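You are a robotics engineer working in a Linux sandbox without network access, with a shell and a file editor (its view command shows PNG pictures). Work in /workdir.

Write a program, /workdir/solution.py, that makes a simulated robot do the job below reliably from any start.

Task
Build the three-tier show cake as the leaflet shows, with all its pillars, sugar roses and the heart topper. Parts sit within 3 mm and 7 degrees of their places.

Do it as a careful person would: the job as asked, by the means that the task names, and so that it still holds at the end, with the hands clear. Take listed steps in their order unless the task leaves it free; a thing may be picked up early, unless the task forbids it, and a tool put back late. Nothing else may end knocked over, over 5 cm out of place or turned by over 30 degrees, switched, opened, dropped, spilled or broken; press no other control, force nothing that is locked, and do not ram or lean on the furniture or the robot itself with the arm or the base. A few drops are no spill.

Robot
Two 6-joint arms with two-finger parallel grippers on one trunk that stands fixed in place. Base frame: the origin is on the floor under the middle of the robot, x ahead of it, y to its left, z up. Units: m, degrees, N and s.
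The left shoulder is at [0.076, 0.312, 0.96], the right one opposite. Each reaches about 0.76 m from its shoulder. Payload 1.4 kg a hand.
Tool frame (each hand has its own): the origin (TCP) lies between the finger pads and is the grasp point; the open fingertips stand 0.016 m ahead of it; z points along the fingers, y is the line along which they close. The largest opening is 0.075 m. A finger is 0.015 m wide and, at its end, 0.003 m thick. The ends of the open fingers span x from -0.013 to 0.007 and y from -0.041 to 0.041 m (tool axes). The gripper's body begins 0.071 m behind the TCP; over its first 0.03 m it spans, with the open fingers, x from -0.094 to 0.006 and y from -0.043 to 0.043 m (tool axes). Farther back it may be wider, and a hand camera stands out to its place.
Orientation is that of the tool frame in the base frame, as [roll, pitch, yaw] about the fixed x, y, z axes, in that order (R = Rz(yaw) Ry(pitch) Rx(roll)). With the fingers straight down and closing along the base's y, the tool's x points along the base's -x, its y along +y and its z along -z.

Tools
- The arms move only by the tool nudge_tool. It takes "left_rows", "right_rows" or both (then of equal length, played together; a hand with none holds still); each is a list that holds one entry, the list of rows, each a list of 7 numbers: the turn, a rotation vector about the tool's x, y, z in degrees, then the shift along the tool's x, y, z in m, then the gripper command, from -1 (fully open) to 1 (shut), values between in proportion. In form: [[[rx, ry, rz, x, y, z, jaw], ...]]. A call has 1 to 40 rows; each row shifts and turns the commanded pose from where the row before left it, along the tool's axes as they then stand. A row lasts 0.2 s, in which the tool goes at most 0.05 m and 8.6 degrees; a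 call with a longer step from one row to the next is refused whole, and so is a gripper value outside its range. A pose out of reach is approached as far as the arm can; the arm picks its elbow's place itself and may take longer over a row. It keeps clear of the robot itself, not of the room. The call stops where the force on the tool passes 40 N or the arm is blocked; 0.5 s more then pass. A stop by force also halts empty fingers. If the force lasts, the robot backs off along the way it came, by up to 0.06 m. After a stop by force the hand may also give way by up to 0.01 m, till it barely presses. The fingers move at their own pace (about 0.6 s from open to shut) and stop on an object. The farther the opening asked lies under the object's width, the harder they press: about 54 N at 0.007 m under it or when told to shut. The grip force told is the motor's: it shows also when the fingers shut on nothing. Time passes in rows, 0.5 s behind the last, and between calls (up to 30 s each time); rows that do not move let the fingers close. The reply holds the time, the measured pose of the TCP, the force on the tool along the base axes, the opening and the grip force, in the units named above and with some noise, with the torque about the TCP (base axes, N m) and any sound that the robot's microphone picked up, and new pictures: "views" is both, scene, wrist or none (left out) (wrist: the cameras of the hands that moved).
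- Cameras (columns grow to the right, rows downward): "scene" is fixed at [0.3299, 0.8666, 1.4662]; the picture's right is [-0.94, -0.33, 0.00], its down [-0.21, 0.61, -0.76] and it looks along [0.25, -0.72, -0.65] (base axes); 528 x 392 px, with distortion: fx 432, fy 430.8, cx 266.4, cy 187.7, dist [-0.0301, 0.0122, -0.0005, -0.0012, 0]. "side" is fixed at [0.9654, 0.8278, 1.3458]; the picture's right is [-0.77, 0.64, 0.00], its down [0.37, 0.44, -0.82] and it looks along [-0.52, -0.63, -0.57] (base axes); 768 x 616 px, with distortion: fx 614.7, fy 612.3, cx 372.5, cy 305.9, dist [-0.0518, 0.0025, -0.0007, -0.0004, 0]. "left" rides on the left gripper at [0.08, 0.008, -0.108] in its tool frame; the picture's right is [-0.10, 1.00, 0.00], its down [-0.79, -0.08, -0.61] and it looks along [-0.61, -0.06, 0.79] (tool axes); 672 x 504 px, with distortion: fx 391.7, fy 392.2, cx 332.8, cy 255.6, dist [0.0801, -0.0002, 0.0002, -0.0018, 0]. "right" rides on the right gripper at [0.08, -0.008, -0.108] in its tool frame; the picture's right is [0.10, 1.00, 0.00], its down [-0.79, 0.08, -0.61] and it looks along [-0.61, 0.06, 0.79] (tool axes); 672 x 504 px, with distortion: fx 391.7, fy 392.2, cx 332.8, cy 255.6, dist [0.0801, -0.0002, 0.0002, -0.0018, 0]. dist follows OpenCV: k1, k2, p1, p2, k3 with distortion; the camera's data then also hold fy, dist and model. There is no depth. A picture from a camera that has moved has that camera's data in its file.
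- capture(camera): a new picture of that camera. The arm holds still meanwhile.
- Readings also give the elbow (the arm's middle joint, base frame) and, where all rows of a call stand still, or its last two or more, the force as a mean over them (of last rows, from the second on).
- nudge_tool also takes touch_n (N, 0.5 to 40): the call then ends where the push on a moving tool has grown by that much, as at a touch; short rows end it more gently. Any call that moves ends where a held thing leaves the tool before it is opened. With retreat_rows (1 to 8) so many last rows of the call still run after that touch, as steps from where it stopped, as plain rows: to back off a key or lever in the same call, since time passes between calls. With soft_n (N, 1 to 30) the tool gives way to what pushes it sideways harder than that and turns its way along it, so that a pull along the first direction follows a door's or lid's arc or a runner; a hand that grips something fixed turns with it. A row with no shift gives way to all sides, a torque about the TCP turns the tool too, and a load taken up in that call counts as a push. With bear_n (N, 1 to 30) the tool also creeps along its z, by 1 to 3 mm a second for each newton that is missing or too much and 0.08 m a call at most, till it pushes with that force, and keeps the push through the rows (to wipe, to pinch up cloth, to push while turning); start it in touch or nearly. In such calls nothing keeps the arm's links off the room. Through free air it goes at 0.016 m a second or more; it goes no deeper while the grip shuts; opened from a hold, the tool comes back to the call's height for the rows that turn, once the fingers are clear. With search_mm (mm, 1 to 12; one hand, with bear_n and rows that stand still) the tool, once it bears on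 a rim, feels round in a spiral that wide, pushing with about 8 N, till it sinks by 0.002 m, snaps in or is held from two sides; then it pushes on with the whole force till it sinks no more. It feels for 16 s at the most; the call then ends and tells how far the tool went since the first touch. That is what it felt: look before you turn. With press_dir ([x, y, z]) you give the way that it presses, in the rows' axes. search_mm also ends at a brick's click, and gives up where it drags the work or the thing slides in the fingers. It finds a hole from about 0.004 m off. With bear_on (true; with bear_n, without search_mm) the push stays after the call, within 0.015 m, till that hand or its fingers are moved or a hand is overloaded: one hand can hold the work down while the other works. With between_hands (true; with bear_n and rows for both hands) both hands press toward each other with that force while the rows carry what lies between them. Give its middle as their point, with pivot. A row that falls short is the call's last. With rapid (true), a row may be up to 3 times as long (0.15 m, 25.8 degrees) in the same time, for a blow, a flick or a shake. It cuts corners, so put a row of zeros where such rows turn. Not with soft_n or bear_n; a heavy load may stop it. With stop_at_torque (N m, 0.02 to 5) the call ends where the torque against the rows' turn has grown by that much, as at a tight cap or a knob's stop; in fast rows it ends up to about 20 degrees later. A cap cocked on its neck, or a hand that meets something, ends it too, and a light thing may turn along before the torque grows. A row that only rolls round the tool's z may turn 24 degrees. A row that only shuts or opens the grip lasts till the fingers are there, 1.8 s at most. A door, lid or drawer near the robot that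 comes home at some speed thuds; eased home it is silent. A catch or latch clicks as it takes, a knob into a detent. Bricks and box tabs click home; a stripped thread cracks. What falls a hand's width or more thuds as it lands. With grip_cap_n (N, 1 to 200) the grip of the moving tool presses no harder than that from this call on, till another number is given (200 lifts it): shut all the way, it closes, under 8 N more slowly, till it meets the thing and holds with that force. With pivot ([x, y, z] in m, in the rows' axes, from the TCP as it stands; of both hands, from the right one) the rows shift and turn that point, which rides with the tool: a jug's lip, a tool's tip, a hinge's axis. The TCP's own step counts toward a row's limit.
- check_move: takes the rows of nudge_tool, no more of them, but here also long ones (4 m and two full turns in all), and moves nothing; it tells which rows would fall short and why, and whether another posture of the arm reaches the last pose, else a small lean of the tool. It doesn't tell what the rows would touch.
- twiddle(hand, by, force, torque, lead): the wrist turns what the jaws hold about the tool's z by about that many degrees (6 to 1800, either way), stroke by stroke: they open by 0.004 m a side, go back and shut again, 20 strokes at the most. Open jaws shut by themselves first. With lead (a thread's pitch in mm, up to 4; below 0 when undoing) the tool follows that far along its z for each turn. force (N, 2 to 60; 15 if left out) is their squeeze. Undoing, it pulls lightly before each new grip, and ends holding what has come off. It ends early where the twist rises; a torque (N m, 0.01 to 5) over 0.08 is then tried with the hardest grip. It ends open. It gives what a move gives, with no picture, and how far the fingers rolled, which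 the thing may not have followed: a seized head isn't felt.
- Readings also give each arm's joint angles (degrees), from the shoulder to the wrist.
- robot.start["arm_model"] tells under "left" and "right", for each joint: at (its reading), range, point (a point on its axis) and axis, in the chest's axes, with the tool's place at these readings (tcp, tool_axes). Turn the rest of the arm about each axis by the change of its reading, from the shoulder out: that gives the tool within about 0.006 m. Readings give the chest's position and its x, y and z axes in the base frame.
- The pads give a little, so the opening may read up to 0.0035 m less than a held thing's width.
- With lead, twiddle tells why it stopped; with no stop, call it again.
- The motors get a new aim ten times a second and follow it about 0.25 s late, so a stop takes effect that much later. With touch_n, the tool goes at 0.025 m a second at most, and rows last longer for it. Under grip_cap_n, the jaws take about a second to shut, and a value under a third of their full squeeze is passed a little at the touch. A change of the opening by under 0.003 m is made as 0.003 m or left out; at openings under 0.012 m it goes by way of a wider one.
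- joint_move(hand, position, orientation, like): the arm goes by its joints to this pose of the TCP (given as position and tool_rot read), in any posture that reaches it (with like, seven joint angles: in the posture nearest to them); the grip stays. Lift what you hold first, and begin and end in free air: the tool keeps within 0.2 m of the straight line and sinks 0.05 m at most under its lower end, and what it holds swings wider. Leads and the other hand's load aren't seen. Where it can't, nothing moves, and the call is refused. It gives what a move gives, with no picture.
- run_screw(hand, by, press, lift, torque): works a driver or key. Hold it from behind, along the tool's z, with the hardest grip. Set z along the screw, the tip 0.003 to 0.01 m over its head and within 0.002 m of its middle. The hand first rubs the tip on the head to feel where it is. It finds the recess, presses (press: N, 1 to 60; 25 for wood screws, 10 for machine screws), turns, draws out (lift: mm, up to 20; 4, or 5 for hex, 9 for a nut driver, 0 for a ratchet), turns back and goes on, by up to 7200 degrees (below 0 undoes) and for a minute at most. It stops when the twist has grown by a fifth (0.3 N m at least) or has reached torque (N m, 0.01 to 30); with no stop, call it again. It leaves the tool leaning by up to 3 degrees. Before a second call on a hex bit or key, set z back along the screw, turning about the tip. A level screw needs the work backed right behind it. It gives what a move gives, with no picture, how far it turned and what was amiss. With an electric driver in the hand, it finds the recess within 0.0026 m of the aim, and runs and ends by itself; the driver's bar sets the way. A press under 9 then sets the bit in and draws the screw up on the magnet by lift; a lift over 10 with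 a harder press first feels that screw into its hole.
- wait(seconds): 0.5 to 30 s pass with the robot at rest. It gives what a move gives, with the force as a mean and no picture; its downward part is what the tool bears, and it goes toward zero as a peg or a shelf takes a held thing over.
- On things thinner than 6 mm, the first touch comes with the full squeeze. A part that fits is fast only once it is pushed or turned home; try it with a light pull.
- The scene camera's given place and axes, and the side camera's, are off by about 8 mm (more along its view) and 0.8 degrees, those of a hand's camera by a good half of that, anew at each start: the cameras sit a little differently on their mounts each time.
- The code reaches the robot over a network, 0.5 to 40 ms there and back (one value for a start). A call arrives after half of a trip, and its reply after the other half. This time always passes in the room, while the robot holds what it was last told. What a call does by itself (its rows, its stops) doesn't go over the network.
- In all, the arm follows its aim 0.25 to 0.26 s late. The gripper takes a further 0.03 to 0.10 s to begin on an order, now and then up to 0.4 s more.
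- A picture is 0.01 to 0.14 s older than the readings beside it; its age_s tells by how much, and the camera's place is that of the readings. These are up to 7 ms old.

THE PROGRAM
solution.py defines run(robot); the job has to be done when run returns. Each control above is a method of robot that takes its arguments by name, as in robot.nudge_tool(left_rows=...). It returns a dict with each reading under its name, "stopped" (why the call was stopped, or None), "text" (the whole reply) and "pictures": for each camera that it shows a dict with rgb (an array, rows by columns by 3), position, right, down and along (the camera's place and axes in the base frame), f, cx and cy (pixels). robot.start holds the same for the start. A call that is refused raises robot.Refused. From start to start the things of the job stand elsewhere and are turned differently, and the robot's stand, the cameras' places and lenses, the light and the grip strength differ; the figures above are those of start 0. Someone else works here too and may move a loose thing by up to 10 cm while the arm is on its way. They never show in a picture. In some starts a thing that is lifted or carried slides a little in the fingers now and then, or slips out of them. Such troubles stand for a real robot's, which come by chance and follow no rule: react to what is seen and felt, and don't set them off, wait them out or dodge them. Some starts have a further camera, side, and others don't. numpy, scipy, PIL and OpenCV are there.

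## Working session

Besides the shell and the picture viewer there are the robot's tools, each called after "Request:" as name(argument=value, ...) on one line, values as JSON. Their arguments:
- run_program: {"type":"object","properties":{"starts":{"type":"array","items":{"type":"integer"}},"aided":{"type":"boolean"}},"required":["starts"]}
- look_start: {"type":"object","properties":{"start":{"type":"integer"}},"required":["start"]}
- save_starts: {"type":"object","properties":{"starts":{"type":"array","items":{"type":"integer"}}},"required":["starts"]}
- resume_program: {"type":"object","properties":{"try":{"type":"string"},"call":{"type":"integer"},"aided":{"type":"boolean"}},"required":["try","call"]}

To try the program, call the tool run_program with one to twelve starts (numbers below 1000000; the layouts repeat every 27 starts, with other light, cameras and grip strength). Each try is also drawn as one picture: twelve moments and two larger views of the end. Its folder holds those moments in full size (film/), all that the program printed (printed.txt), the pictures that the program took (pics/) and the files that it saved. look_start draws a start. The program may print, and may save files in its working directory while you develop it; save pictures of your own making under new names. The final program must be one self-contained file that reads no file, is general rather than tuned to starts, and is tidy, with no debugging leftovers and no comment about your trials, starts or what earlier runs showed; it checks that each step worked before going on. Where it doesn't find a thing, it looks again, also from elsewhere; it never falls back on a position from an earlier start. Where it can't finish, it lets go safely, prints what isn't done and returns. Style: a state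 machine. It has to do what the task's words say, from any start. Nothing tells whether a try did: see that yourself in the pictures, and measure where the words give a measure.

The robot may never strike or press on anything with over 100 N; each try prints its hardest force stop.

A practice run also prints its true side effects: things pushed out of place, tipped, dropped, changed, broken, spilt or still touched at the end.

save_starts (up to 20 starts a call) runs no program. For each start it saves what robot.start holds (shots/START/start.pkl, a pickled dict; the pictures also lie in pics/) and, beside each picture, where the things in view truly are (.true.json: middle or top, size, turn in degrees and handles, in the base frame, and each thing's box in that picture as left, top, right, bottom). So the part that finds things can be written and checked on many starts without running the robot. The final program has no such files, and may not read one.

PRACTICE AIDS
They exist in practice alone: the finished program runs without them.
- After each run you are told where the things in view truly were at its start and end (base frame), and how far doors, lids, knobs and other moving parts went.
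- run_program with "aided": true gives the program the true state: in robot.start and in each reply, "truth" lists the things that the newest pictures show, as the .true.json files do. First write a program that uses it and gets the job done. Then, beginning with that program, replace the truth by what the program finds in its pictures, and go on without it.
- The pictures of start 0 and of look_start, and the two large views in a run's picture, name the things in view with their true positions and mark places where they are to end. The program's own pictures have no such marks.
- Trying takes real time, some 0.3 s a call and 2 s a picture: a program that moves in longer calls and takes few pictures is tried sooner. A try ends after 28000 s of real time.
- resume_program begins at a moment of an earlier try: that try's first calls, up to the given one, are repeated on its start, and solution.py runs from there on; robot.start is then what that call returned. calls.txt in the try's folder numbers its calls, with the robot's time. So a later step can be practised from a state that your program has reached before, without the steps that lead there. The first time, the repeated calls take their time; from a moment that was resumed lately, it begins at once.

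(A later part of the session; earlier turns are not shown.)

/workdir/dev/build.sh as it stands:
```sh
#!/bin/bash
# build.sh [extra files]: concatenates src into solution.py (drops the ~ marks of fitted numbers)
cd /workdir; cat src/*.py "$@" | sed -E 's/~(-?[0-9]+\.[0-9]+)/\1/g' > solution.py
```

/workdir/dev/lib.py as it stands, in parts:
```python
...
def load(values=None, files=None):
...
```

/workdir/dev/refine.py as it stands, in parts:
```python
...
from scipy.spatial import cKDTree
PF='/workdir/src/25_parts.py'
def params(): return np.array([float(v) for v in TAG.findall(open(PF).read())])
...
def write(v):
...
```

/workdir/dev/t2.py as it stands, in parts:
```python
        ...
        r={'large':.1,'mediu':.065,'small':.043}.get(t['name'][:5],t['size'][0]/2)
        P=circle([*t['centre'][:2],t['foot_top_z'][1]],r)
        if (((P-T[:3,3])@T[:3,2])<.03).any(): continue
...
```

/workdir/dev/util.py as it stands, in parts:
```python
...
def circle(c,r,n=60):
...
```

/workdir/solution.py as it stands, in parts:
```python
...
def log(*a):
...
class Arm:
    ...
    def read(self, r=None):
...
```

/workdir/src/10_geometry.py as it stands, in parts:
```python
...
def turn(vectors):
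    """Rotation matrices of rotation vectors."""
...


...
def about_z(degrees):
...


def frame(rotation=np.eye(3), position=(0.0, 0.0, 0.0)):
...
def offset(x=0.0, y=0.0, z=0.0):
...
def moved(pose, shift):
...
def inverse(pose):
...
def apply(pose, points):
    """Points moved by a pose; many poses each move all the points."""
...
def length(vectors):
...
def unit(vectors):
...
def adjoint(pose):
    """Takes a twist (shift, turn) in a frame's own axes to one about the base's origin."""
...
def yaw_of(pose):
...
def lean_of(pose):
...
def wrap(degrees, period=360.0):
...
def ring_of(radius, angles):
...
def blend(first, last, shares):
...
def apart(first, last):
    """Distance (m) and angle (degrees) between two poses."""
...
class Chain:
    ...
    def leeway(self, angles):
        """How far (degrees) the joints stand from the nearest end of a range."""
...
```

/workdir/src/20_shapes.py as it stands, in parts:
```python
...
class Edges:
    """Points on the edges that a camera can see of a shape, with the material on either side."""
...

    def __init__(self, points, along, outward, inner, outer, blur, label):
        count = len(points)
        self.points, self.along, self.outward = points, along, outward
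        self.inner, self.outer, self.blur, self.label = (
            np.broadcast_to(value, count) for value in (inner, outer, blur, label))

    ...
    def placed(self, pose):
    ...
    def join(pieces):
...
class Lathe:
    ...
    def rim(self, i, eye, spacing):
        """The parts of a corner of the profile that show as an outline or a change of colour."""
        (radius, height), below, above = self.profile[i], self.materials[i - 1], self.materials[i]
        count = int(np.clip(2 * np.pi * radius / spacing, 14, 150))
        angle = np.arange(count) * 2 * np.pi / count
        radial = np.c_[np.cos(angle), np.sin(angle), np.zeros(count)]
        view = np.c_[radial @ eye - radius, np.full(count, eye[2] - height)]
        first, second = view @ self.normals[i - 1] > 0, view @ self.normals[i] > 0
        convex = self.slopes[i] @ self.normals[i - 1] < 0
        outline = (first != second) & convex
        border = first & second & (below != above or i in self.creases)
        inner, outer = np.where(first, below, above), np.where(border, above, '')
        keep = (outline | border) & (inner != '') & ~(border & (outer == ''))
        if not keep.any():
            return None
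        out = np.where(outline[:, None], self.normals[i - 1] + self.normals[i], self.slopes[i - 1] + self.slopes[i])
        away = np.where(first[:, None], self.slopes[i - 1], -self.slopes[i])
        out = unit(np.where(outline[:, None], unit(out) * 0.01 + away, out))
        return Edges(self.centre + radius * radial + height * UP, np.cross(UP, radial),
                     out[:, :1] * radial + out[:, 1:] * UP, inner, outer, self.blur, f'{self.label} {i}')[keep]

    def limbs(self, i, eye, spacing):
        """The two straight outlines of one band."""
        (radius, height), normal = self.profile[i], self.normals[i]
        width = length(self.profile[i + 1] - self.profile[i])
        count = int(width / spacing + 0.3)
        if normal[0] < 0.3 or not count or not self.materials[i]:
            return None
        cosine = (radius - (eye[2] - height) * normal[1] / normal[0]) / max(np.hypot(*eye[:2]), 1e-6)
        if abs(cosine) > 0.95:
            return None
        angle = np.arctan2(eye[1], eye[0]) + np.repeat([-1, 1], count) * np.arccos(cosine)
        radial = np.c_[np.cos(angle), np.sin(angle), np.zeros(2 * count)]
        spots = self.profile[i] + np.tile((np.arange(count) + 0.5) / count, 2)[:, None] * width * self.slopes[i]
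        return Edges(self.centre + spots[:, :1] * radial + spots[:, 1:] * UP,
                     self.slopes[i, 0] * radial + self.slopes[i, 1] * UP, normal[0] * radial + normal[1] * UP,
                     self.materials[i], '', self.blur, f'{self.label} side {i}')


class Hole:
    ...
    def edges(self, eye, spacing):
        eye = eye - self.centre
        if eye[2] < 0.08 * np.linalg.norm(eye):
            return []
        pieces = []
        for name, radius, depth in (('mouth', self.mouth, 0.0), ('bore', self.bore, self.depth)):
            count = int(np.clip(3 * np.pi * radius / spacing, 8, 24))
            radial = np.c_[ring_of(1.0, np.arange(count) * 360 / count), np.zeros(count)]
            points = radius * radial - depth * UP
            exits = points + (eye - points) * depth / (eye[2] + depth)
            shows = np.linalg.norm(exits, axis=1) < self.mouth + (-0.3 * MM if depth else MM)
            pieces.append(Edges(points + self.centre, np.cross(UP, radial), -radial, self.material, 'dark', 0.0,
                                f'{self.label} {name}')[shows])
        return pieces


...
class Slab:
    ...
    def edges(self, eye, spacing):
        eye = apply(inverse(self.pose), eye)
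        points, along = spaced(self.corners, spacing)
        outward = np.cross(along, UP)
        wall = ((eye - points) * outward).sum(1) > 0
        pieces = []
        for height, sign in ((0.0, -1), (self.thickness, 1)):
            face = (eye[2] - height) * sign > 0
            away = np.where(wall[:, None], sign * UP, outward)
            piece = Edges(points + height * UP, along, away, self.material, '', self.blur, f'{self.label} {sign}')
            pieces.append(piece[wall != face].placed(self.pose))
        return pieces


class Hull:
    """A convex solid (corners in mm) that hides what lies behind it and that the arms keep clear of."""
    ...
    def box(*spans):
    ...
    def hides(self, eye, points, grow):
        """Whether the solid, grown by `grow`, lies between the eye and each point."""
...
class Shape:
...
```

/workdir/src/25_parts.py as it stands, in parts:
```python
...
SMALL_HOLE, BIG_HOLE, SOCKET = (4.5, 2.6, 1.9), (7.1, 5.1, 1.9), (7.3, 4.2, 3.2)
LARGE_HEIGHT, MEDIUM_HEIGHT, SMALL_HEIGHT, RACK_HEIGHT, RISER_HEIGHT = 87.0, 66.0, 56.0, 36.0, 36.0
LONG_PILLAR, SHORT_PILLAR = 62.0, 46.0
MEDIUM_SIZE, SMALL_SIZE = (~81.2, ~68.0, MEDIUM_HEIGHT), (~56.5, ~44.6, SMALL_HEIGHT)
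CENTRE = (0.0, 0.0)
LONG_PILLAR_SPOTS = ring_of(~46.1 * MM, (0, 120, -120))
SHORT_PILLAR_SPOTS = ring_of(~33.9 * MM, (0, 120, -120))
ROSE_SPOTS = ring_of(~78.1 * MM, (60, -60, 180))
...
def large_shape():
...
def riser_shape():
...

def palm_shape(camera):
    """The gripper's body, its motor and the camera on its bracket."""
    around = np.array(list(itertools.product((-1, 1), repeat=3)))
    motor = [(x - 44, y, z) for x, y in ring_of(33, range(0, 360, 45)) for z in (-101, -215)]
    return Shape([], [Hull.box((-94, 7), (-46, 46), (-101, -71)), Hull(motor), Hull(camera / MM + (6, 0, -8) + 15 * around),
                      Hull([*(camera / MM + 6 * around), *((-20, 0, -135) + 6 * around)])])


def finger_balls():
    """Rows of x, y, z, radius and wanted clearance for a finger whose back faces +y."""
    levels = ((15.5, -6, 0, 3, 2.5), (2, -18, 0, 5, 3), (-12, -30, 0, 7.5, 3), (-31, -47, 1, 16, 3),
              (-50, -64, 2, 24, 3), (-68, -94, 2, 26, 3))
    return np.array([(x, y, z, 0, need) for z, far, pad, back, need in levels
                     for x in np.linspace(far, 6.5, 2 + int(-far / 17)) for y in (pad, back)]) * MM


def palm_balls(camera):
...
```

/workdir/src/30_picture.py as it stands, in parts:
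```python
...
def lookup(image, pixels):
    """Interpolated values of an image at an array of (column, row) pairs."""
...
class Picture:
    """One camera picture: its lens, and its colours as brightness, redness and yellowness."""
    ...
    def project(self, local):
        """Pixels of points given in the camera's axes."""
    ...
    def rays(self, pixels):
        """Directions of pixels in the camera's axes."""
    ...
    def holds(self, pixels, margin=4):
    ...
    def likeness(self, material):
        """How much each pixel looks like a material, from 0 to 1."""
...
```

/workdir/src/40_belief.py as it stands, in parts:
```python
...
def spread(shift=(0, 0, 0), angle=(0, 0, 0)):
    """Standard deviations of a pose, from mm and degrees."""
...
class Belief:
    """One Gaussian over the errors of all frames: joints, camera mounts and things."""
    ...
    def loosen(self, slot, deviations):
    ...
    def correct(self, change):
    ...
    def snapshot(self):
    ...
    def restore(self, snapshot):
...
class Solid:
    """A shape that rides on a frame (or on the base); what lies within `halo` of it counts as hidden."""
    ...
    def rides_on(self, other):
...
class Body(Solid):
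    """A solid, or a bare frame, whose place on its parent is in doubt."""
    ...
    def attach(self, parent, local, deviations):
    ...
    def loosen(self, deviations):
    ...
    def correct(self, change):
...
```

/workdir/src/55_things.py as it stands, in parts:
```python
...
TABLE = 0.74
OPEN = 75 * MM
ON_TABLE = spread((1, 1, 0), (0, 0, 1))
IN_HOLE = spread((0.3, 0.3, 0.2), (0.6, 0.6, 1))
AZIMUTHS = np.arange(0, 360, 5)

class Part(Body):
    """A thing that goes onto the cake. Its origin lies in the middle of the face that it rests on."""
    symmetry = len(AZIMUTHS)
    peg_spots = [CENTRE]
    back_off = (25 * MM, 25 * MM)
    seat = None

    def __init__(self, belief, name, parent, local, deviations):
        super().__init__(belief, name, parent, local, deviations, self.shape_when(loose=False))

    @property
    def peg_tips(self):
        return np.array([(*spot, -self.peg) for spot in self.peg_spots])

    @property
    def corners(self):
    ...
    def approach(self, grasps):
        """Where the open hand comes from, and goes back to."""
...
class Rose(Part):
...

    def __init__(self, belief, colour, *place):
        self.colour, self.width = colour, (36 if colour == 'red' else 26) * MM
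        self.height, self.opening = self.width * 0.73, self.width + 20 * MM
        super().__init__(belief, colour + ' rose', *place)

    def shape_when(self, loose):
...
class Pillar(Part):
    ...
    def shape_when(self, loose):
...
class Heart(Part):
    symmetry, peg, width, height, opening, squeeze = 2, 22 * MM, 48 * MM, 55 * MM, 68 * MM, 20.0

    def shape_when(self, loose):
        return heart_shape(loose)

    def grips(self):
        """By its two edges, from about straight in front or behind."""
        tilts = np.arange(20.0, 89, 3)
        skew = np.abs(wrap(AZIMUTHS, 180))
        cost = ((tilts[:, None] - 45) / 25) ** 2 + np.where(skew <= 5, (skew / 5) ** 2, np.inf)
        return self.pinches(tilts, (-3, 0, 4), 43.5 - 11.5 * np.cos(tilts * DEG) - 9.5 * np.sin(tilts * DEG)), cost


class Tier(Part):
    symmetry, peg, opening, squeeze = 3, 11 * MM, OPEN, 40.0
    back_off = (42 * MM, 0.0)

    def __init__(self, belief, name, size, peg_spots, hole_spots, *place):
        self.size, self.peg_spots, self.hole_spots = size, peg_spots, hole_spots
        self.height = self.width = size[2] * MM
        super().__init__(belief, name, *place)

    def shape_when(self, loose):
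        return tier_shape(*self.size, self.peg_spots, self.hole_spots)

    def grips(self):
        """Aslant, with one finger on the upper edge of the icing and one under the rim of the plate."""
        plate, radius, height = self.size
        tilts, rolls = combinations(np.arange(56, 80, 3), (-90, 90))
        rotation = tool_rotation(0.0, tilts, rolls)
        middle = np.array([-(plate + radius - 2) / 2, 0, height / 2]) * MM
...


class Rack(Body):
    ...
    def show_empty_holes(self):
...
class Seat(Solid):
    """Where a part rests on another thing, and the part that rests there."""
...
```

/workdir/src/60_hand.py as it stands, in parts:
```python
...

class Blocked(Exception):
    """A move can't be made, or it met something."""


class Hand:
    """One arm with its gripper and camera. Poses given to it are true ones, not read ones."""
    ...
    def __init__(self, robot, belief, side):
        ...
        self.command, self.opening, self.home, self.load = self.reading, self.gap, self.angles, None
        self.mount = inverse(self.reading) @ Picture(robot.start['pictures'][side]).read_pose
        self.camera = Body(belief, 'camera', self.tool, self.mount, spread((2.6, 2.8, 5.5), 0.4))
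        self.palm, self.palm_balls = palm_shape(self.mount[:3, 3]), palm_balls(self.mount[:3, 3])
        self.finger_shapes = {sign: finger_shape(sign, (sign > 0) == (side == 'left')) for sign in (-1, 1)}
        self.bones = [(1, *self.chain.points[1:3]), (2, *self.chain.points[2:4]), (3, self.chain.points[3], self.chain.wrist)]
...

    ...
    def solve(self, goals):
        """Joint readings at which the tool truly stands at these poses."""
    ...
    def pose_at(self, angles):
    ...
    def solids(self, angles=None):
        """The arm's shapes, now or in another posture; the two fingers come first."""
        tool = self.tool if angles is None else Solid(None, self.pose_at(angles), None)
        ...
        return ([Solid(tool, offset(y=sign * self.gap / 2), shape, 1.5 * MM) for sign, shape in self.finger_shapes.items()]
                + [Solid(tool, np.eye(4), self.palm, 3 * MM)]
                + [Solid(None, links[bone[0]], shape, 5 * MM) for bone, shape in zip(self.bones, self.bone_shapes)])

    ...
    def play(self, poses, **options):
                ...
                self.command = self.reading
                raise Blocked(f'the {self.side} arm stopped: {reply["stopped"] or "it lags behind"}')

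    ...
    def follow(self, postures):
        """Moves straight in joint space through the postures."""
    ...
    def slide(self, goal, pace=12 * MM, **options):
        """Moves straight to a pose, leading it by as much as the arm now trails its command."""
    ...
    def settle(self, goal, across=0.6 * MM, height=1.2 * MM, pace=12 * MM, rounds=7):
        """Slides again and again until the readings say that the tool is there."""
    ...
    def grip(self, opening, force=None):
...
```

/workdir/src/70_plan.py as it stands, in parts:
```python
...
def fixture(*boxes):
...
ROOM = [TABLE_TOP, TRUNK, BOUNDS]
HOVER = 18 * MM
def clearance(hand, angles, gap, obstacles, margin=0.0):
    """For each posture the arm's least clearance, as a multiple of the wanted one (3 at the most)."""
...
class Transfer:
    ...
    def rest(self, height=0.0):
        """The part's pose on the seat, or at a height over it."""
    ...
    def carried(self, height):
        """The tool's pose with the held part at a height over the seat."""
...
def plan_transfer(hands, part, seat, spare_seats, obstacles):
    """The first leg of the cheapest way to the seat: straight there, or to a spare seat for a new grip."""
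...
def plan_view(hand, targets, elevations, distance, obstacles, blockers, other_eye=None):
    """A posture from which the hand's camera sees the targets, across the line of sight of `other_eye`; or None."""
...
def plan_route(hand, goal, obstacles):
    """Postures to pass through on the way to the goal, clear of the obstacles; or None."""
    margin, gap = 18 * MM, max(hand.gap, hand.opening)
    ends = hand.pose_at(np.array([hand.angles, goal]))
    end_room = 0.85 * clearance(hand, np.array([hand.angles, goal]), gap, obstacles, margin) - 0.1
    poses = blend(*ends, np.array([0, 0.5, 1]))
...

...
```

```bash
cd /workdir && python3 - <<'E'
import re
p='src/20_shapes.py'; s=open(p).read()
s=s.replace("f'{self.label} {i}'","self.label").replace("f'{self.label} side {i}'","self.label").replace("f'{self.label} {sign}'","self.label")
s=s.replace("""        for name, radius, depth in (('mouth', self.mouth, 0.0), ('bore', self.bore, self.depth)):""","""        for radius, depth in ((self.mouth, 0.0), (self.bore, self.depth)):""")
s=s.replace("""'dark', 0.0,
                                f'{self.label} {name}')[shows])""","""'dark', 0.0, self.label)[shows])""")
open(p,'w').write(s)

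p='src/25_parts.py'; s=open(p).read()
a=s.index('def palm_shape('); b=s.index('def finger_balls(')
s=s[:a]+'''def palm_shape():
    """The gripper's body and its motor."""
    motor = [(x - 44, y, z) for x, y in ring_of(33, range(0, 360, 45)) for z in (-101, -215)]
    return Shape([], [Hull.box((-94, 7), (-46, 46), (-101, -71)), Hull(motor)])


def camera_shape(place):
    """A hand's camera on its bracket."""
    around = np.array(list(itertools.product((-1, 1), repeat=3)))
    return Shape([], [Hull(place / MM + (6, 0, -8) + 15 * around),
                      Hull([*(place / MM + 6 * around), *((-20, 0, -135) + 6 * around)])])


'''+s[b:]
open(p,'w').write(s)

p='src/60_hand.py'; s=open(p).read()
s=s.replace("""        self.palm, self.palm_balls = palm_shape(self.mount[:3, 3]), palm_balls(self.mount[:3, 3])
""","""        self.palm_shapes, self.palm_balls = (palm_shape(), camera_shape(self.mount[:3, 3])), palm_balls(self.mount[:3, 3])
""")
s=s.replace("+ [Solid(tool, np.eye(4), self.palm, 3 * MM)]","+ [Solid(tool, np.eye(4), shape, 3 * MM) for shape in self.palm_shapes]")
s=s.replace("the two fingers come first.","the two fingers and the palm come first.")
s=s.replace('''class Blocked(Exception):
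    """A move can't be made, or it met something."""
''','''class Trouble(Exception):
    """A step didn't work."""
''').replace("raise Blocked(","raise Trouble(")
open(p,'w').write(s)

p='src/70_plan.py'; s=open(p).read()
s=s.replace("""    ends = hand.pose_at(np.array([hand.angles, goal]))
""","""    if hand.chain.leeway(goal) < 1 or clearance(hand, goal, gap, obstacles)[0] < 0.4:
        return None
    ends = hand.pose_at(np.array([hand.angles, goal]))
""")
open(p,'w').write(s)
E
cat > src/50_sight.py <<'E'


# ---------------------------------------------------------------- fitting shapes to pictures

def hidden(eye, points, solids):
    """Whether any of the solids lies between the eye and each point."""
    covered, points = np.zeros(len(points), bool), points + 4 * MM * unit(eye - points)
    for solid in solids:
        back = inverse(solid.pose)
        local_eye, local_points = apply(back, eye), apply(back, points)
        for hull in solid.shape.hulls:
            covered |= hull.hides(local_eye, local_points, solid.halo)
    return covered


class Sight:
    """A picture together with the frame of its camera; fits the belief to the edges in it."""
    EDGE_NOISE = 1.6
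    CANDIDATES = 5
    ROUND = ('board', 'cake', 'plate')

    def __init__(self, picture, camera, solids):
        self.picture, self.camera, self.solids, self.belief = picture, camera, solids, camera.belief
        self.random = np.random.default_rng(0)
        self.shares = {}

    @property
    def eye(self):
        return self.camera.pose[:3, 3]

    def pixels(self, points):
        return self.picture.project(apply(inverse(self.camera.pose), points))

    def outline(self, body, spacing):
        """The body's edges in the base frame, about `spacing` pixels apart."""
        pose, eye = body.pose, self.eye
        step = spacing * max(length(pose[:3, 3] - eye), 0.1) / self.picture.focal[0]
        return body.shape.edges(apply(inverse(pose), eye), step).placed(pose)

    def edges(self, body, spacing=7.0):
        """Those of the body's edges that the picture shows."""
        edges, eye = self.outline(body, spacing), self.eye
        ahead = (edges.points - eye) @ self.camera.pose[:3, 2] > 0.03
        edges = edges[ahead & self.picture.holds(self.pixels(edges.points))]
        return edges[~hidden(eye, edges.points, [solid for solid in self.solids if solid is not body])]

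    def normals(self, edges):
        """The edges' pixels, their normals in the picture, and how a shift of each point moves it along those."""
        pixels = self.pixels(edges.points)
        flow = np.stack([(self.pixels(edges.points + 1e-5 * axis) - pixels) / 1e-5 for axis in np.eye(3)], -1)
        normal = unit(np.einsum('nij,nj->ni', flow, edges.along))[:, ::-1] * [1, -1]
        normal *= np.where(np.einsum('ni,nij,nj->n', normal, flow, edges.outward) < 0, -1, 1)[:, None]
        return pixels, normal, np.einsum('ni,nij->nj', normal, flow)

    def candidates(self, edges, pixels, normal, reach):
        """The best few edges of the picture along each normal: their offsets and merits."""
        offsets = np.arange(-reach - 3, reach + 4)
        line = pixels[:, None] + offsets[:, None] * normal[:, None]
        side = 2 * normal[:, None, ::-1] * [1, -1]
        tones = [lookup(self.picture.tone, line + k * side) for k in (-1, 0, 1)]
        tone = sum(tones) / 3
        across = length(tone[:, 4:-2] - tone[:, 2:-4])
        strength = np.maximum(across - 0.35 * length(tones[2] - tones[0])[:, 3:-3], 0)
        merit = strength ** 2 / (strength ** 2 + 0.45 ** 2)
        fall = np.zeros_like(merit)
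        for names, sign in ((edges.inner, 1), (edges.outer, -1)):
            for material in sorted(set(names) - {''}):
                rows = (names == material) & (edges.inner != edges.outer)
                like = lookup(self.picture.likeness(material), line[rows])
                fall[rows] += sign * (like[:, :-6] + like[:, 1:-5] - like[:, 5:-1] - like[:, 6:]) / 2
        merit *= np.interp(fall, [-0.3, 0.0, 0.4], [0.05, 0.35, 1.0])
        before, here, after = across[:, :-2], across[:, 1:-1], across[:, 2:]
        peak = (here > before) & (here >= after) & self.picture.holds(line[:, 4:-4], 2)
        exact = offsets[4:-4] + 0.5 * (before - after) / np.minimum(before - 2 * here + after, -1e-6)
        merit = np.where(peak, merit[:, 1:-1], 0)
        best = np.argsort(-merit * np.exp(-0.3 * (offsets[4:-4] / reach) ** 2), axis=1)[:, :self.CANDIDATES]
        return np.take_along_axis(np.where(peak, exact, 0), best, 1), np.take_along_axis(merit, best, 1)

    def match(self, slope, offsets, merits, blur, centre, starts, width):
        """Errors (in units of the prior) that bring the most edge points onto candidates."""
        guesses, noise = np.array(starts), self.EDGE_NOISE ** 2 + 4 * blur ** 2
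        for sigma in np.r_[np.geomspace(width, 0.9, 7), [0.9] * 3]:
            window = sigma ** 2 + blur ** 2
            miss = offsets - (guesses @ slope.T)[..., None]
            likely = merits * np.exp(-0.5 * miss ** 2 / window[:, None])
            total = likely.sum(2)
            weight = total / (total + 0.06) / (noise + sigma ** 2 - 0.81)
            aim = (likely * offsets).sum(2) / np.maximum(total, 1e-12)
            weighted = weight[:, None] * slope.T
            guesses = np.linalg.solve(weighted @ slope + np.eye(len(centre)),
                                      weighted @ aim[..., None] + centre[:, None])[..., 0]
        worth = 0.4 * np.log(total + 0.06).sum(1) - 0.5 * ((guesses - centre) ** 2).sum(1)
        best = np.argmax(worth)
        return guesses[best], weight[best], total[best]

    def fit(self, bodies, round_only=False):
        """Corrects the belief; tells which share of the bodies' edge points fits (0 if too few are in view)."""
        root = self.belief.root()
        state = self.search(bodies, root)
        for attempt, most_doubt in enumerate((10.0, 3.0, 1.5, 1.0)):
            pieces = [self.edges(body) for body in bodies]
            pieces = [piece[np.isin(piece.label, self.ROUND) | (not round_only)] for piece in pieces]
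            edges, owner = Edges.join(pieces), np.repeat(np.arange(len(bodies)), [len(piece.points) for piece in pieces])
            if len(owner) < 12:
                return 0.0
            pixels, normal, pull = self.normals(edges)
            twist, own = np.c_[pull, np.cross(edges.points, pull)], self.camera.slope()
            slope = np.concatenate([twist[owner == i] @ (body.slope() - own) for i, body in enumerate(bodies)]) @ root
            doubt = min(np.percentile(length(slope), 80), most_doubt)
            offsets, merits = self.candidates(edges, pixels, normal, int(3 * doubt + 4))
            _, sizes, axes = np.linalg.svd(slope, full_matrices=False)
            axes = axes[sizes > 0.02]
            starts = self.random.normal(size=(1 if attempt > 1 else 24, len(axes)))
            starts *= np.minimum(1, doubt * np.sqrt(len(owner) / 3) / sizes[:len(axes)])
            starts[0] = 0
            step, weight, total = self.match(slope @ axes.T, offsets, merits, edges.blur * length(pull), -axes @ state,
                                             starts, max(1.2, doubt * 0.5))
            self.belief.correct(root @ (step @ axes))
            state += step @ axes
        self.belief.covariance = root @ np.linalg.solve((slope.T * weight) @ slope + np.eye(len(state)), root.T)
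        self.shares = {body: (total[owner == i] > 0.08).mean() for i, body in enumerate(bodies) if (owner == i).sum() > 7}
        return (total > 0.08).mean()

    def search(self, bodies, root):
        """Where the doubt is too wide for edges to be matched, moves the belief to where the colours fit."""
        state = np.zeros(root.shape[1])
        for narrowing in (1.0, 0.25):
            centre = bodies[0].pose[:3, 3]
            slope = adjoint(offset(*-centre)) @ (bodies[0].slope() - self.camera.slope()) @ root
            axes = np.linalg.svd(slope, full_matrices=False)[2]
            doubt = narrowing * np.linalg.norm(slope[:3], 2)
            if doubt < 0.02 * length(centre - self.eye):
                break
            score, best = self.colour_score(bodies, doubt), np.zeros((1, len(axes)))
            for scale, count in ((1.1, int(np.clip(doubt / (0.03 * MM), 400, 4000))), (0.15, 400), (0.05, 200)):
                steps = best[np.arange(count) % len(best)] + narrowing * scale * self.random.normal(size=(count, len(axes)))
                twists = steps @ axes @ slope.T
                worth = score(frame(turn(twists[:, 3:]), centre + twists[:, :3]) @ offset(*-centre))
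                best = steps[np.argsort(0.004 * length(steps + axes @ state) ** 2 - worth)[:8]]
            self.belief.correct(root @ (best[0] @ axes))
            state += best[0] @ axes
        return state

    def colour_score(self, bodies, doubt):
        """A function that tells how well the bodies' colours fit after each of many rigid motions."""
        edges = Edges.join([self.outline(body, 14.0) for body in bodies])
        edges = edges[edges.outer != 'dark']
        eye, to_camera, depth = self.eye, inverse(self.camera.pose), np.clip(doubt / 5, 5 * MM, 10 * MM)
        across = unit(np.cross(edges.along, edges.points - eye))
        across *= np.where((across * edges.outward).sum(1) < 0, -1, 1)[:, None]
        columns, rows = np.meshgrid(*(np.arange(0, size + 8, 8) for size in self.picture.size))
        far = (length(bodies[0].pose[:3, 3] - eye) + 2 * doubt) * self.picture.rays(np.c_[columns.ravel(), rows.ravel()])
        free = ~hidden(eye, apply(self.camera.pose, far), [solid for solid in self.solids if solid not in bodies])
        free = np.float32(free).reshape(rows.shape)
        maps = {name: cv2.GaussianBlur(self.picture.likeness(name), (0, 0), 2.0) for name in sorted(set(edges.inner))}

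        def score(motions):
            if len(motions) > 500:
                return np.r_[score(motions[:500]), score(motions[500:])]
            motions, total = to_camera @ motions, np.zeros(len(motions))
            for name, like in maps.items():
                points, step = edges.points[edges.inner == name], across[edges.inner == name]
                for inward, outward in ((0.4, 0.4), (0.7, 1.0)):
                    inside, outside = (self.picture.project(apply(motions, points + k * depth * step))
                                       for k in (-inward, outward))
                    seen = self.picture.holds(inside) * self.picture.holds(outside)
                    seen = seen * lookup(free, inside / 8) * lookup(free, outside / 8)
                    total += (seen * (lookup(like, inside) - lookup(like, outside))).sum(1)
            return total / max(2 * len(edges.points), 1)
        return score

    def support(self, bodies):
        """How well the picture bears out the edges that aren't round about a cake's axis."""
        edges = Edges.join([self.edges(body, 3.0) for body in bodies])
        edges = edges[~np.isin(edges.label, self.ROUND)]
        if not len(edges.points):
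            return 0.0
        offsets, merits = self.candidates(edges, *self.normals(edges)[:2], 5)
        return ((merits * np.exp(-0.5 * (offsets / 2) ** 2)).max(1) - 0.1).sum()
E
cat > src/80_bench.py <<'E'


# ---------------------------------------------------------------- the bench

class Bench:
    """The things on the table as far as the pictures have shown them, and the hands that look at them."""
    GOOD, FAIR = 0.74, 0.55
    STANDING = [spread((shift, shift, 0), (0, 0, angle)) for shift, angle in ((0.4, 0.3), (5, 4), (50, 10))]
    UNKNOWN = [spread((130, 130, 0), (0, 0, 10))]
    HELD = [spread(0.6, 1.2), spread(2.5, 5), spread(6, 12)]
    SURVEY = [(0.57, 0.08), (0.57, -0.08), (0.56, 0.36), (0.56, -0.33)]
    UNSEEN = fixture(((400, 800), (-600, 600), (0, TABLE / MM + 110)))

    def __init__(self, robot):
        self.belief = belief = Belief()
        self.hands = [Hand(robot, belief, side) for side in ('left', 'right')]
        self.large = Body(belief, 'large tier', None, offset(z=TABLE), ON_TABLE, large_shape())
        self.racks = pillars, flowers = Rack(belief, 'pillar rack', BIG_HOLE), Rack(belief, 'flower rack', SMALL_HOLE)
        self.medium = Tier(belief, 'medium tier', MEDIUM_SIZE, LONG_PILLAR_SPOTS, SHORT_PILLAR_SPOTS)
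        self.small = Tier(belief, 'small tier', SMALL_SIZE, SHORT_PILLAR_SPOTS, [])
        self.risers = [Solid(tier, offset(z=-RISER_HEIGHT * MM), riser_shape()) for tier in (self.medium, self.small)]
        loose = [Pillar(belief, *kind) for kind in [('long pillar', LONG_PILLAR), ('short pillar', SHORT_PILLAR)] * 3]
        loose += [Heart(belief, kind) if kind == 'heart' else Rose(belief, kind)
                  for kind in ('red', 'pink', 'pink', 'yellow', 'heart', 'pink')]
        for part, seat in zip(loose, pillars.seats + flowers.seats):
            part.rest_on(seat, 0.0)
        self.parts = loose + [self.medium, self.small]
        self.missing = [self.large, *self.racks, self.medium, self.small]
        for hand in self.hands:
            fingers = hand.solids()[:2]
            Sight(Picture(robot.start['pictures'][hand.side]), hand.camera, fingers).fit(fingers)

    @property
    def things(self):
        return [self.large, *self.racks, *self.parts]

    @property
    def solids(self):
        return [solid for solid in self.things + self.risers if not any(map(solid.rides_on, self.missing))]

    def other(self, hand):
        return self.hands[hand is self.hands[0]]

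    def obstacles(self, *but):
        return ROOM + [self.UNSEEN] * bool(self.missing) + [solid for solid in self.solids if solid not in but]

    def travel(self, hand, goal):
        """Takes an arm to a posture; the other arm makes way if it has to."""
        other = self.other(hand)
        route = plan_route(hand, goal, self.obstacles(hand.load) + other.solids())
        if route is None and not other.load and length(other.angles - other.home) > 0.1 and goal is not hand.home:
            self.travel(other, other.home)
            route = plan_route(hand, goal, self.obstacles(hand.load) + other.solids())
        if route is None:
            raise Trouble(f'the {hand.side} arm finds no clear way')
        hand.follow(route)

    def view(self, hand, targets, elevations, distance, keep_clear=(), blockers=(), other_eye=None):
        """Takes the hand's camera to where it sees the targets; tells whether there is such a place."""
        goal = plan_view(hand, targets, elevations, distance, self.obstacles() + list(keep_clear),
                         self.solids + list(blockers), other_eye)
        if goal is not None:
            hand.opening = OPEN
            self.travel(hand, goal)
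        return goal is not None

    def sight(self, hand):
        picture = hand.picture()
        return Sight(picture, hand.camera, self.solids + hand.solids()[:3] + self.other(hand).solids())

    def track(self, sight, thing, doubts):
        """Fits a thing with all that it carries, giving it more and more play; tells whether it was made out."""
        family = [thing] + [part for part in self.parts if part.rides_on(thing) and part is not thing]
        start = best = self.belief.snapshot()
        best_share = self.FAIR
        for rung, doubt in enumerate(doubts):
            self.belief.restore(start)
            thing.loosen(doubt)
            if doubt[5] > 8 * DEG and thing in (self.large, self.medium, self.small):
                sight.fit([thing], round_only=True)
                self.find_turn(sight, family)
            share = sight.fit(family)
            if share - 0.04 * rung > best_share:
                best, best_share = self.belief.snapshot(), share - 0.04 * rung
            if share > self.GOOD:
                break
        self.belief.restore(best)
        return best is not start

    def find_turn(self, sight, family):
        """Turns a cake about its axis to where its holes, its pegs and the parts on it fit best."""
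        cake, start, turns = family[0], family[0].value, np.arange(-60, 60, 2.5)
        support = []
        for degrees in turns:
            cake.value = start @ frame(about_z(degrees))
            support.append(sight.support(family))
        cake.value = start @ frame(about_z(turns[np.argmax(np.array(support) - 0.002 * np.abs(turns))]))

    def survey(self, spots):
        """Looks down at places on the table until nothing is missing."""
        for x, y in spots:
            hand = self.hands[y < 0]
            if not self.missing or not self.view(hand, np.array([[x, y, TABLE + 0.03]]), (55, 45, 65), 0.38):
                continue
            sight = self.sight(hand)
            for thing in self.things:
                if not thing.parent and thing not in self.missing and self.in_view(sight, thing) > 0.6:
                    self.track(sight, thing, self.STANDING)
            for thing in list(self.missing):
                self.discover(sight, thing, (x, y))

    @staticmethod
    def in_view(sight, thing):
        return len(sight.edges(thing).points) / max(len(sight.outline(thing, 7.0).points), 1)

    def discover(self, sight, thing, spot):
        start = self.belief.snapshot()
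        thing.attach(None, frame(thing.value[:3, :3], (*spot, thing.value[2, 3])), ON_TABLE)
        family = [solid for solid in self.things if solid.rides_on(thing)]
        sight.solids += family
        if (self.track(sight, thing, self.UNKNOWN) and self.in_view(sight, thing) > 0.55
                and np.mean([sight.shares.get(body, 0) > self.FAIR for body in family]) > 0.7):
            self.missing.remove(thing)
        else:
            del sight.solids[-len(family):]
            self.belief.restore(start)
E
python3 - <<'E'
p='/workdir/src/55_things.py'; s=open(p).read()
s=s.replace('''    def __init__(self, belief, name, parent, local, deviations):
        super().__init__(belief, name, parent, local, deviations, self.shape_when(loose=False))
''','''    def __init__(self, belief, name):
        super().__init__(belief, name, None, offset(z=TABLE + RISER_HEIGHT * MM), ON_TABLE, self.shape_when(loose=False))

    def rest_on(self, seat, yaw):
        self.seat, seat.part, self.shape = seat, self, self.shape_when(loose=False)
        self.attach(seat.parent, seat.value @ frame(about_z(wrap(yaw, 360 / self.symmetry))), self.play)

    def ride_in(self, hand):
        if self.seat:
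            self.seat.part = self.seat = None
        self.shape, hand.load = self.shape_when(loose=True), self
        self.attach(hand.tool, inverse(hand.tool.pose) @ self.pose, spread(0.8, 1.5))
''')
s=s.replace("    seat = None\n","    seat = None\n    play = spread((0.3, 0.3, 0.2), (0.6, 0.6, 0))\n")
s=s.replace("IN_HOLE = spread((0.3, 0.3, 0.2), (0.6, 0.6, 1))\n","")
s=s.replace(", *place)",")")
s=s.replace("""68 * MM, 20.0
""","""68 * MM, 20.0
    play = spread((0.3, 0.3, 0.2), (0.6, 0.6, 5))
""")
s=s.replace("""    back_off = (42 * MM, 0.0)
""","""    back_off = (42 * MM, 0.0)
    play = spread((0.8, 0.8, 0.3), (0.3, 0.3, 1))
""")
open(p,'w').write(s)
E
cat > src/90_build.py <<'E'


# ---------------------------------------------------------------- the job

class Builder:
    """The state machine: each state does one step, checks it and names the next state."""

    def __init__(self, robot):
        self.bench = bench = Bench(robot)
        steps = (('red rose', bench.large, [CENTRE], LARGE_HEIGHT),
                 ('pink rose', bench.large, ROSE_SPOTS, LARGE_HEIGHT),
                 ('long pillar', bench.large, LONG_PILLAR_SPOTS, LARGE_HEIGHT),
                 ('medium tier', bench.large, [CENTRE], LARGE_HEIGHT + LONG_PILLAR),
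                 ('yellow rose', bench.medium, [CENTRE], MEDIUM_HEIGHT),
                 ('short pillar', bench.medium, SHORT_PILLAR_SPOTS, MEDIUM_HEIGHT),
                 ('small tier', bench.medium, [CENTRE], MEDIUM_HEIGHT + SHORT_PILLAR),
                 ('heart', bench.small, [CENTRE], SMALL_HEIGHT))
        self.seats = [Seat(name, support, spot, height) for name, support, spots, height in steps for spot in spots]
        self.plan = None

    def run(self):
        state = self.survey
        while state:
            try:
                state = state()
            except Trouble as trouble:
                print(trouble)
                state = None

    @property
    def hand(self):
        return self.plan.hand

    @property
    def watcher(self):
        return self.bench.other(self.plan.hand)

    @property
    def part(self):
        return self.plan.part

    @staticmethod
    def base_of(solid):
        while solid.parent:
            solid = solid.parent
        return solid

    def look(self, hand, standing):
        """Takes a picture and fits a standing thing and the held part to it; tells whether each was made out."""
        bench = self.bench
        sight = bench.sight(hand)
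        found = bench.track(sight, self.base_of(standing), bench.STANDING)
        return found, bool(self.hand.load) and bench.track(sight, self.part, bench.HELD)

    def survey(self):
        bench = self.bench
        bench.survey(bench.SURVEY)
        if bench.missing:
            raise Trouble('not found: ' + ', '.join(thing.name for thing in bench.missing))
        return self.choose

    def choose(self):
        bench = self.bench
        seat = next((seat for seat in self.seats if not seat.part), None)
        if not seat:
            return self.finish
        plans = []
        for part in bench.parts:
            if part.name == seat.name and part.seat not in self.seats:
                spare = [place for place in part.seat.parent.seats if place.part in (None, part)] if part.seat else []
                plans.append(plan_transfer(bench.hands, part, seat, spare, bench.obstacles(part)))
        self.plan = min(plans, key=lambda plan: plan.cost)
        if not np.isfinite(self.plan.cost):
            raise Trouble(f'no hand can bring the {seat.name} to its place')
        return self.find_pegs if self.part is bench.small and not bench.small.pegs_seen else self.reach

    def find_pegs(self):
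        """The small tier's turn shows only in its pegs, from nearly level with the table."""
        bench, tier = self.bench, self.part
        hand = bench.hands[tier.pose[1, 3] < 0]
        ring = apply(tier.pose, np.c_[ring_of(length(np.array(tier.peg_spots[0])), range(0, 360, 20)), np.full(18, -7 * MM)])
        if not bench.view(hand, ring, (4, 2, 6, 9), 0.19):
            raise Trouble('no view of the pegs')
        sight = bench.sight(hand)
        tier.pegs_seen = bench.track(sight, tier, [spread((2, 2, 0), (0, 0, 30))])
        return self.choose

    def reach(self):
        hand, part, plan = self.hand, self.part, self.plan
        hand.opening = part.opening
        self.bench.travel(hand, hand.solve(part.approach(part.pose @ plan.grip)))
        expected = part.pose
        if not self.look(hand, part)[0]:
            raise Trouble(f'the {part.name} is not to be seen')
        return self.choose if apart(expected, part.pose)[0] > 15 * MM else self.post_watcher

    def post_watcher(self):
        """The other hand's camera takes up a view of the seat from the side."""
        hand, part, plan, bench = self.hand, self.part, self.plan, self.bench
        seated = plan.rest() @ plan.grip
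        hovering = moved(seated, (part.peg + 7 * MM) * UP)
        grasp = part.pose @ plan.grip
        future = [hand.solids(hand.solve(pose)) for pose in (hovering, seated, part.approach(seated), grasp, moved(grasp, 0.045 * UP))]
        heights = (2 * MM, 9 * MM, 17 * MM, 28 * MM)
        targets = np.concatenate([apply(plan.rest(part.peg + height), part.peg_tips) for height in heights])
        tier = isinstance(part, Tier)
        bench.view(self.watcher, targets[:3 * 2 if tier else None], (4, 0, 8, 12) if tier else (25, 15, 35, 5), 0.25 if tier else 0.2,
                   sum(future, hand.solids()), future[0], (hovering @ hand.camera.value)[:3, 3])
        expected = plan.seat.pose
        if not self.look(self.watcher, plan.seat)[0]:
            raise Trouble(f'the place of the {part.name} is not to be seen')
        return self.choose if apart(expected, plan.seat.pose)[0] > 15 * MM else self.grasp

    def grasp(self):
        hand, part, plan = self.hand, self.part, self.plan
        for share in (0.0, 0.45, 1.0):
            grasp = part.pose @ plan.grip
            hand.settle(blend(part.approach(grasp), grasp, share))
            if share and not self.look(hand, part)[0]:
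                raise Trouble(f'the {part.name} is not to be seen')
        hand.settle(part.pose @ plan.grip)
        hand.grip(0.0, part.squeeze)
        if abs(hand.gap - part.width) > 9 * MM:
            raise Trouble(f'the fingers missed the {part.name}')
        for riser in self.bench.risers:
            if riser.parent is part:
                riser.parent, riser.value = None, riser.pose
        part.ride_in(hand)
        return self.lift

    def lift(self):
        hand, part = self.hand, self.part
        start = hand.tool.pose
        for height in (0.5 * part.peg, part.peg + HOVER):
            hand.slide(moved(start, height * UP), 8 * MM)
        for rack in self.bench.racks:
            rack.show_empty_holes()
        if not self.bench.track(self.bench.sight(hand), part, self.bench.HELD[1:]):
            raise Trouble(f'the {part.name} is not to be seen in the hand')
        return self.carry

    def carry(self):
        self.bench.travel(self.hand, self.hand.solve(self.plan.carried(self.part.peg + HOVER)))
        return self.align

    def align(self):
        hand, part, plan = self.hand, self.part, self.plan
        height = part.peg + 7 * MM
        for _ in range(6):
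            seen = np.array([self.look(camera, plan.seat) for camera in (hand, self.watcher)])
            if not seen.any(0).all():
                raise Trouble(f'the {part.name} or its place is not to be seen')
            miss = apply(part.pose, part.peg_tips) - apply(plan.rest(height), part.peg_tips)
            if length(miss[:, :2]).max() < 1.5 * MM and np.abs(miss[:, 2]).max() < 3 * MM:
                return self.insert
            hand.settle(plan.carried(height))
        raise Trouble(f'the {part.name} does not come to rest over its place')

    def insert(self):
        hand, part, plan = self.hand, self.part, self.plan
        hand.settle(plan.carried(part.peg + 2 * MM), height=2 * MM)
        for height in (part.peg - 5 * MM, part.peg / 3, -1 * MM, -1 * MM):
            hand.slide(plan.carried(height), 4 * MM)
            if part.pose[2, 3] - plan.rest(height)[2, 3] > 7 * MM:
                raise Trouble(f'the {part.name} does not go in')
        self.look(self.watcher, plan.seat)
        return self.release

    def release(self):
        hand, part, plan = self.hand, self.part, self.plan
        grasp = hand.tool.pose
        hand.grip(part.opening)
        hand.load = None
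        part.rest_on(plan.seat, yaw_of(inverse(plan.seat.pose) @ part.pose))
        hand.settle(grasp, 1 * MM, 1.5 * MM, rounds=3)
        for share in (0.5, 1.0):
            hand.slide(blend(grasp, part.approach(grasp), share))
        for rack in self.bench.racks:
            rack.show_empty_holes()
        self.look(self.watcher, plan.seat)
        return self.choose

    def finish(self):
        for hand in self.bench.hands:
            self.bench.travel(hand, hand.home)


def run(robot):
    Builder(robot).run()
E
sed -i 's/    symmetry, peg, opening, squeeze = 3, 11 \* MM, OPEN, 40.0/&\n    pegs_seen = False/' src/55_things.py
cat > dev/wrap.py <<'E'


# ================================================================ development wrapper
import time as _time, pickle as _pickle, traceback as _tb, os as _os
_LOG = open('log.txt', 'w'); _T0 = _time.time(); _REC = []; _N = dict(pic=0, call=0, ov=0); _B = [None]; _TRUTH = [[]]
def _log(*a):
    print(*a, file=_LOG, flush=True)
def _r(v, k=1000, d=1):
    return np.round(np.asarray(v, float) * k, d).tolist()
class _Robot:
    def __init__(self, robot):
        self._robot, self.start, self.Refused = robot, robot.start, robot.Refused
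        _REC.append(('start', {}, self._pack(robot.start)))
    def _pack(self, r):
        r = dict(r)
        r['pictures'] = {k: dict(v, rgb=cv2.imencode('.png', np.asarray(v['rgb']))[1] if k in ('left', 'right') and not _REC else None) for k, v in (r.get('pictures') or {}).items()}
        return r
    def __getattr__(self, name):
        def call(**kw):
            r = getattr(self._robot, name)(**kw); _N['call'] += 1
            _REC.append((name, kw, self._pack(r)))
            if name == 'capture': _N['pic'] += 1
            if r.get('truth'): _TRUTH[0] = r['truth']
            if r.get('stopped'): _log('   STOPPED', r['stopped'])
            for k in r:
                if 'sound' in k and r[k]: _log('   SOUND', r[k])
            return r
        return call
def _overlay(sight, bodies, name):
    im = (255 * (sight.picture.rgb / 255.) ** .75).astype(np.uint8)
    for b in bodies:
        for p in sight.pixels(sight.edges(b, 6.0).points):
            cv2.circle(im, (int(round(p[0] * 4)), int(round(p[1] * 4))), 3, (0, 255, 0), -1, cv2.LINE_AA, 2)
    _os.makedirs('ov', exist_ok=True)
    cv2.imwrite(name, im[::-1, ::-1, ::-1], [cv2.IMWRITE_JPEG_QUALITY, 88])
_fit0, _track0, _play0, _settle0 = Sight.fit, Bench.track, Hand.play, Hand.settle
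_SH = []
def _fit(self, bodies, **kw):
    s = _fit0(self, bodies, **kw); _SH.append(('r' if kw else '') + '%.2f' % s); return s
def _track(self, sight, thing, doubts):
    del _SH[:]; t = _time.time(); rel0 = inverse(sight.camera.pose) @ thing.pose
    ok = _track0(self, sight, thing, doubts)
    d, a = apart(rel0, inverse(sight.camera.pose) @ thing.pose); side = 'LR'[sight.camera is self.hands[1].camera]
    extra = ''
    if thing.parent: extra = ' inhand %s lean %.1f' % (_r(thing.value[:3, 3]), lean_of(thing.pose))
    low = [(b.name, round(float(v), 2)) for b, v in sight.shares.items() if v < .55]
    _log(f'   pic{_N["pic"]} {side} {thing.name}: {"ok" if ok else "FAIL"} {" ".join(_SH)} moved {d*1e3:.1f}mm {a:.1f}deg at {_r(thing.pose[:3,3])} yaw {yaw_of(thing.pose):.1f}{extra} {low or ""} {_time.time()-t:.1f}s')
    sight.drawn = getattr(sight, 'drawn', []) + [b for b in self.things if b.rides_on(thing) and ok]
    _overlay(sight, sight.drawn, f'ov/{_N["pic"]:03d}.jpg')
    return ok
def _play(self, poses, **kw):
    try: _play0(self, poses, **kw)
    finally: _log(f'      c{_N["call"]} {self.side[0].upper()} rows {len(poses)} at {_r(self.tool.pose[:3,3])} lead {_r(self.command[:3,3]-self.reading[:3,3])} gap {self.gap*1e3:.1f} sq {self.squeeze:.0f} F {_r(self.force,1,0)}')
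def _settle(self, goal, *a, **kw):
    n = _N['call']; _settle0(self, goal, *a, **kw)
    _log(f'    settle {_N["call"]-n} calls miss {_r(goal[:3,3]-self.tool.pose[:3,3])} {apart(goal,self.tool.pose)[1]:.1f}deg')
Sight.fit, Bench.track, Hand.play, Hand.settle = _fit, _track, _play, _settle
def _wrap_state(name):
    f = getattr(Builder, name)
    def g(self, *a):
        _B[0] = self; p = self.plan
        _log(f'== {name} [{_time.time()-_T0:.0f}s c{_N["call"]}]', (f'{p.part.name} {p.hand.side} tilt {np.degrees(np.arccos(-p.grip[2,2])):.0f} cost {p.cost:.1f} seat {p.seat.name}' if p and name == 'reach' else ''), *a)
        out = f(self, *a)
        if p and _TRUTH[0] and name in ('lift', 'align', 'insert', 'release', 'grasp'):
            c = [t for t in _TRUTH[0] if t['name'].split()[0] == p.part.name.split()[0]]
            if c:
                t = min(c, key=lambda t: length(np.array(t['centre'][:2]) - p.part.pose[:2, 3])); _log('    truth', t['centre'], t.get('yaw'), 'tilt', t.get('tilt'), t.get('foot_top_z'))
        return out
    g.__name__ = name; setattr(Builder, name, g)
for _n in [n for n, f in vars(Builder).items() if callable(f) and not isinstance(f, staticmethod) and f.__code__.co_argcount == 1 and n not in ('__init__', 'run')] + [n for n in ('recover',) if hasattr(Builder, n)]:
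    _wrap_state(_n)
_run0 = run
def run(robot):
    try: _run0(_Robot(robot))
    except Exception:
        _log(_tb.format_exc()); print(_tb.format_exc()[-600:])
    finally:
        _pickle.dump(_REC, open('rec.pkl', 'wb'))
        done = sum(bool(s.part) for s in _B[0].seats) if _B[0] else 0
        _log('END', done); print(f'placed {done}/14, {_N["call"]} calls, {_N["pic"]} pictures, {_time.time()-_T0:.0f} s')
E
dev/build.sh dev/wrap.py; python3 -c "
import ast;ast.parse(open('solution.py').read())"; python3 - <<'E'
import pickle,sys,os
sys.path.insert(0,'/workdir'); os.chdir('/workdir/tmp')
import solution as S
class R:
    start=pickle.load(open('/workdir/shots/0/start.pkl','rb')); Refused=Exception
    def nudge_tool(self,**k): print('rows',len(list(k.values())[0][0])); raise SystemExit
S.run(R())
E
```

```text
rows 12
placed 0/14, 0 calls, 0 pictures, 0 s
```

Request:
run_program(starts=[0], aided=true)

```text
start 0: the program ran to its end; ended at 16 s after 8 calls; force stops 0; side effects: none; picture: runs/009_start0/film.png
truly, at the start (base frame, m): large dummy tier middle [0.609, 0.034, 0.783], turned -94.0 degrees; medium dummy tier middle [0.57, 0.42, 0.803], turned -61.0 degrees; small dummy tier middle [0.478, -0.335, 0.798], turned -43.0 degrees; long pillar middle [0.469, 0.271, 0.794], turned 87.0 degrees; short pillar middle [0.466, 0.215, 0.786], turned 87.0 degrees; long pillar middle [0.527, 0.268, 0.794], turned 87.0 degrees; short pillar middle [0.524, 0.212, 0.786], turned 87.0 degrees; long pillar middle [0.584, 0.265, 0.794], turned 87.0 degrees; short pillar middle [0.581, 0.209, 0.786], turned 87.0 degrees; pink sugar rose middle [0.472, -0.213, 0.774], turned -120.0 degrees; pink sugar rose middle [0.53, -0.157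, 0.774], turned 140.0 degrees; pink sugar rose middle [0.588, -0.213, 0.774], turned -20.0 degrees; red sugar rose middle [0.472, -0.157, 0.778], turned 90.0 degrees; yellow sugar rose middle [0.53, -0.213, 0.774], turned -70.0 degrees; heart topper middle [0.588, -0.157, 0.793], turned -90.0 degrees; wooden riser middle [0.478, -0.335, 0.758], turned 112.0 degrees
truly, at the end (base frame, m): large dummy tier middle [0.609, 0.034, 0.783], turned -94.0 degrees; medium dummy tier middle [0.57, 0.42, 0.803], turned -61.0 degrees; small dummy tier middle [0.478, -0.335, 0.798], turned -43.0 degrees; long pillar middle [0.469, 0.271, 0.794], turned 87.0 degrees; short pillar middle [0.466, 0.215, 0.786], turned 87.0 degrees; long pillar middle [0.527, 0.268, 0.794], turned 87.0 degrees; short pillar middle [0.524, 0.212, 0.786], turned 87.0 degrees; long pillar middle [0.584, 0.265, 0.794], turned 87.0 degrees; short pillar middle [0.581, 0.209, 0.786], turned 87.0 degrees; pink sugar rose middle [0.472, -0.213, 0.774], turned -120.0 degrees; pink sugar rose middle [0.53, -0.157, 0.774], turned 140.0 degrees; pink sugar rose middle [0.588, -0.213, 0.774], turned -20.0 degrees; red sugar rose middle [0.472, -0.157, 0.778], turned 90.0 degrees; yellow sugar rose middle [0.53, -0.213, 0.774], turned -70.0 degrees; heart topper middle [0.588, -0.157, 0.793], turned -90.0 degrees; wooden riser middle [0.478, -0.335, 0.758], turned 112.0 degrees
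not found: small tier
placed 0/14, 8 calls, 4 pictures, 21 s
```

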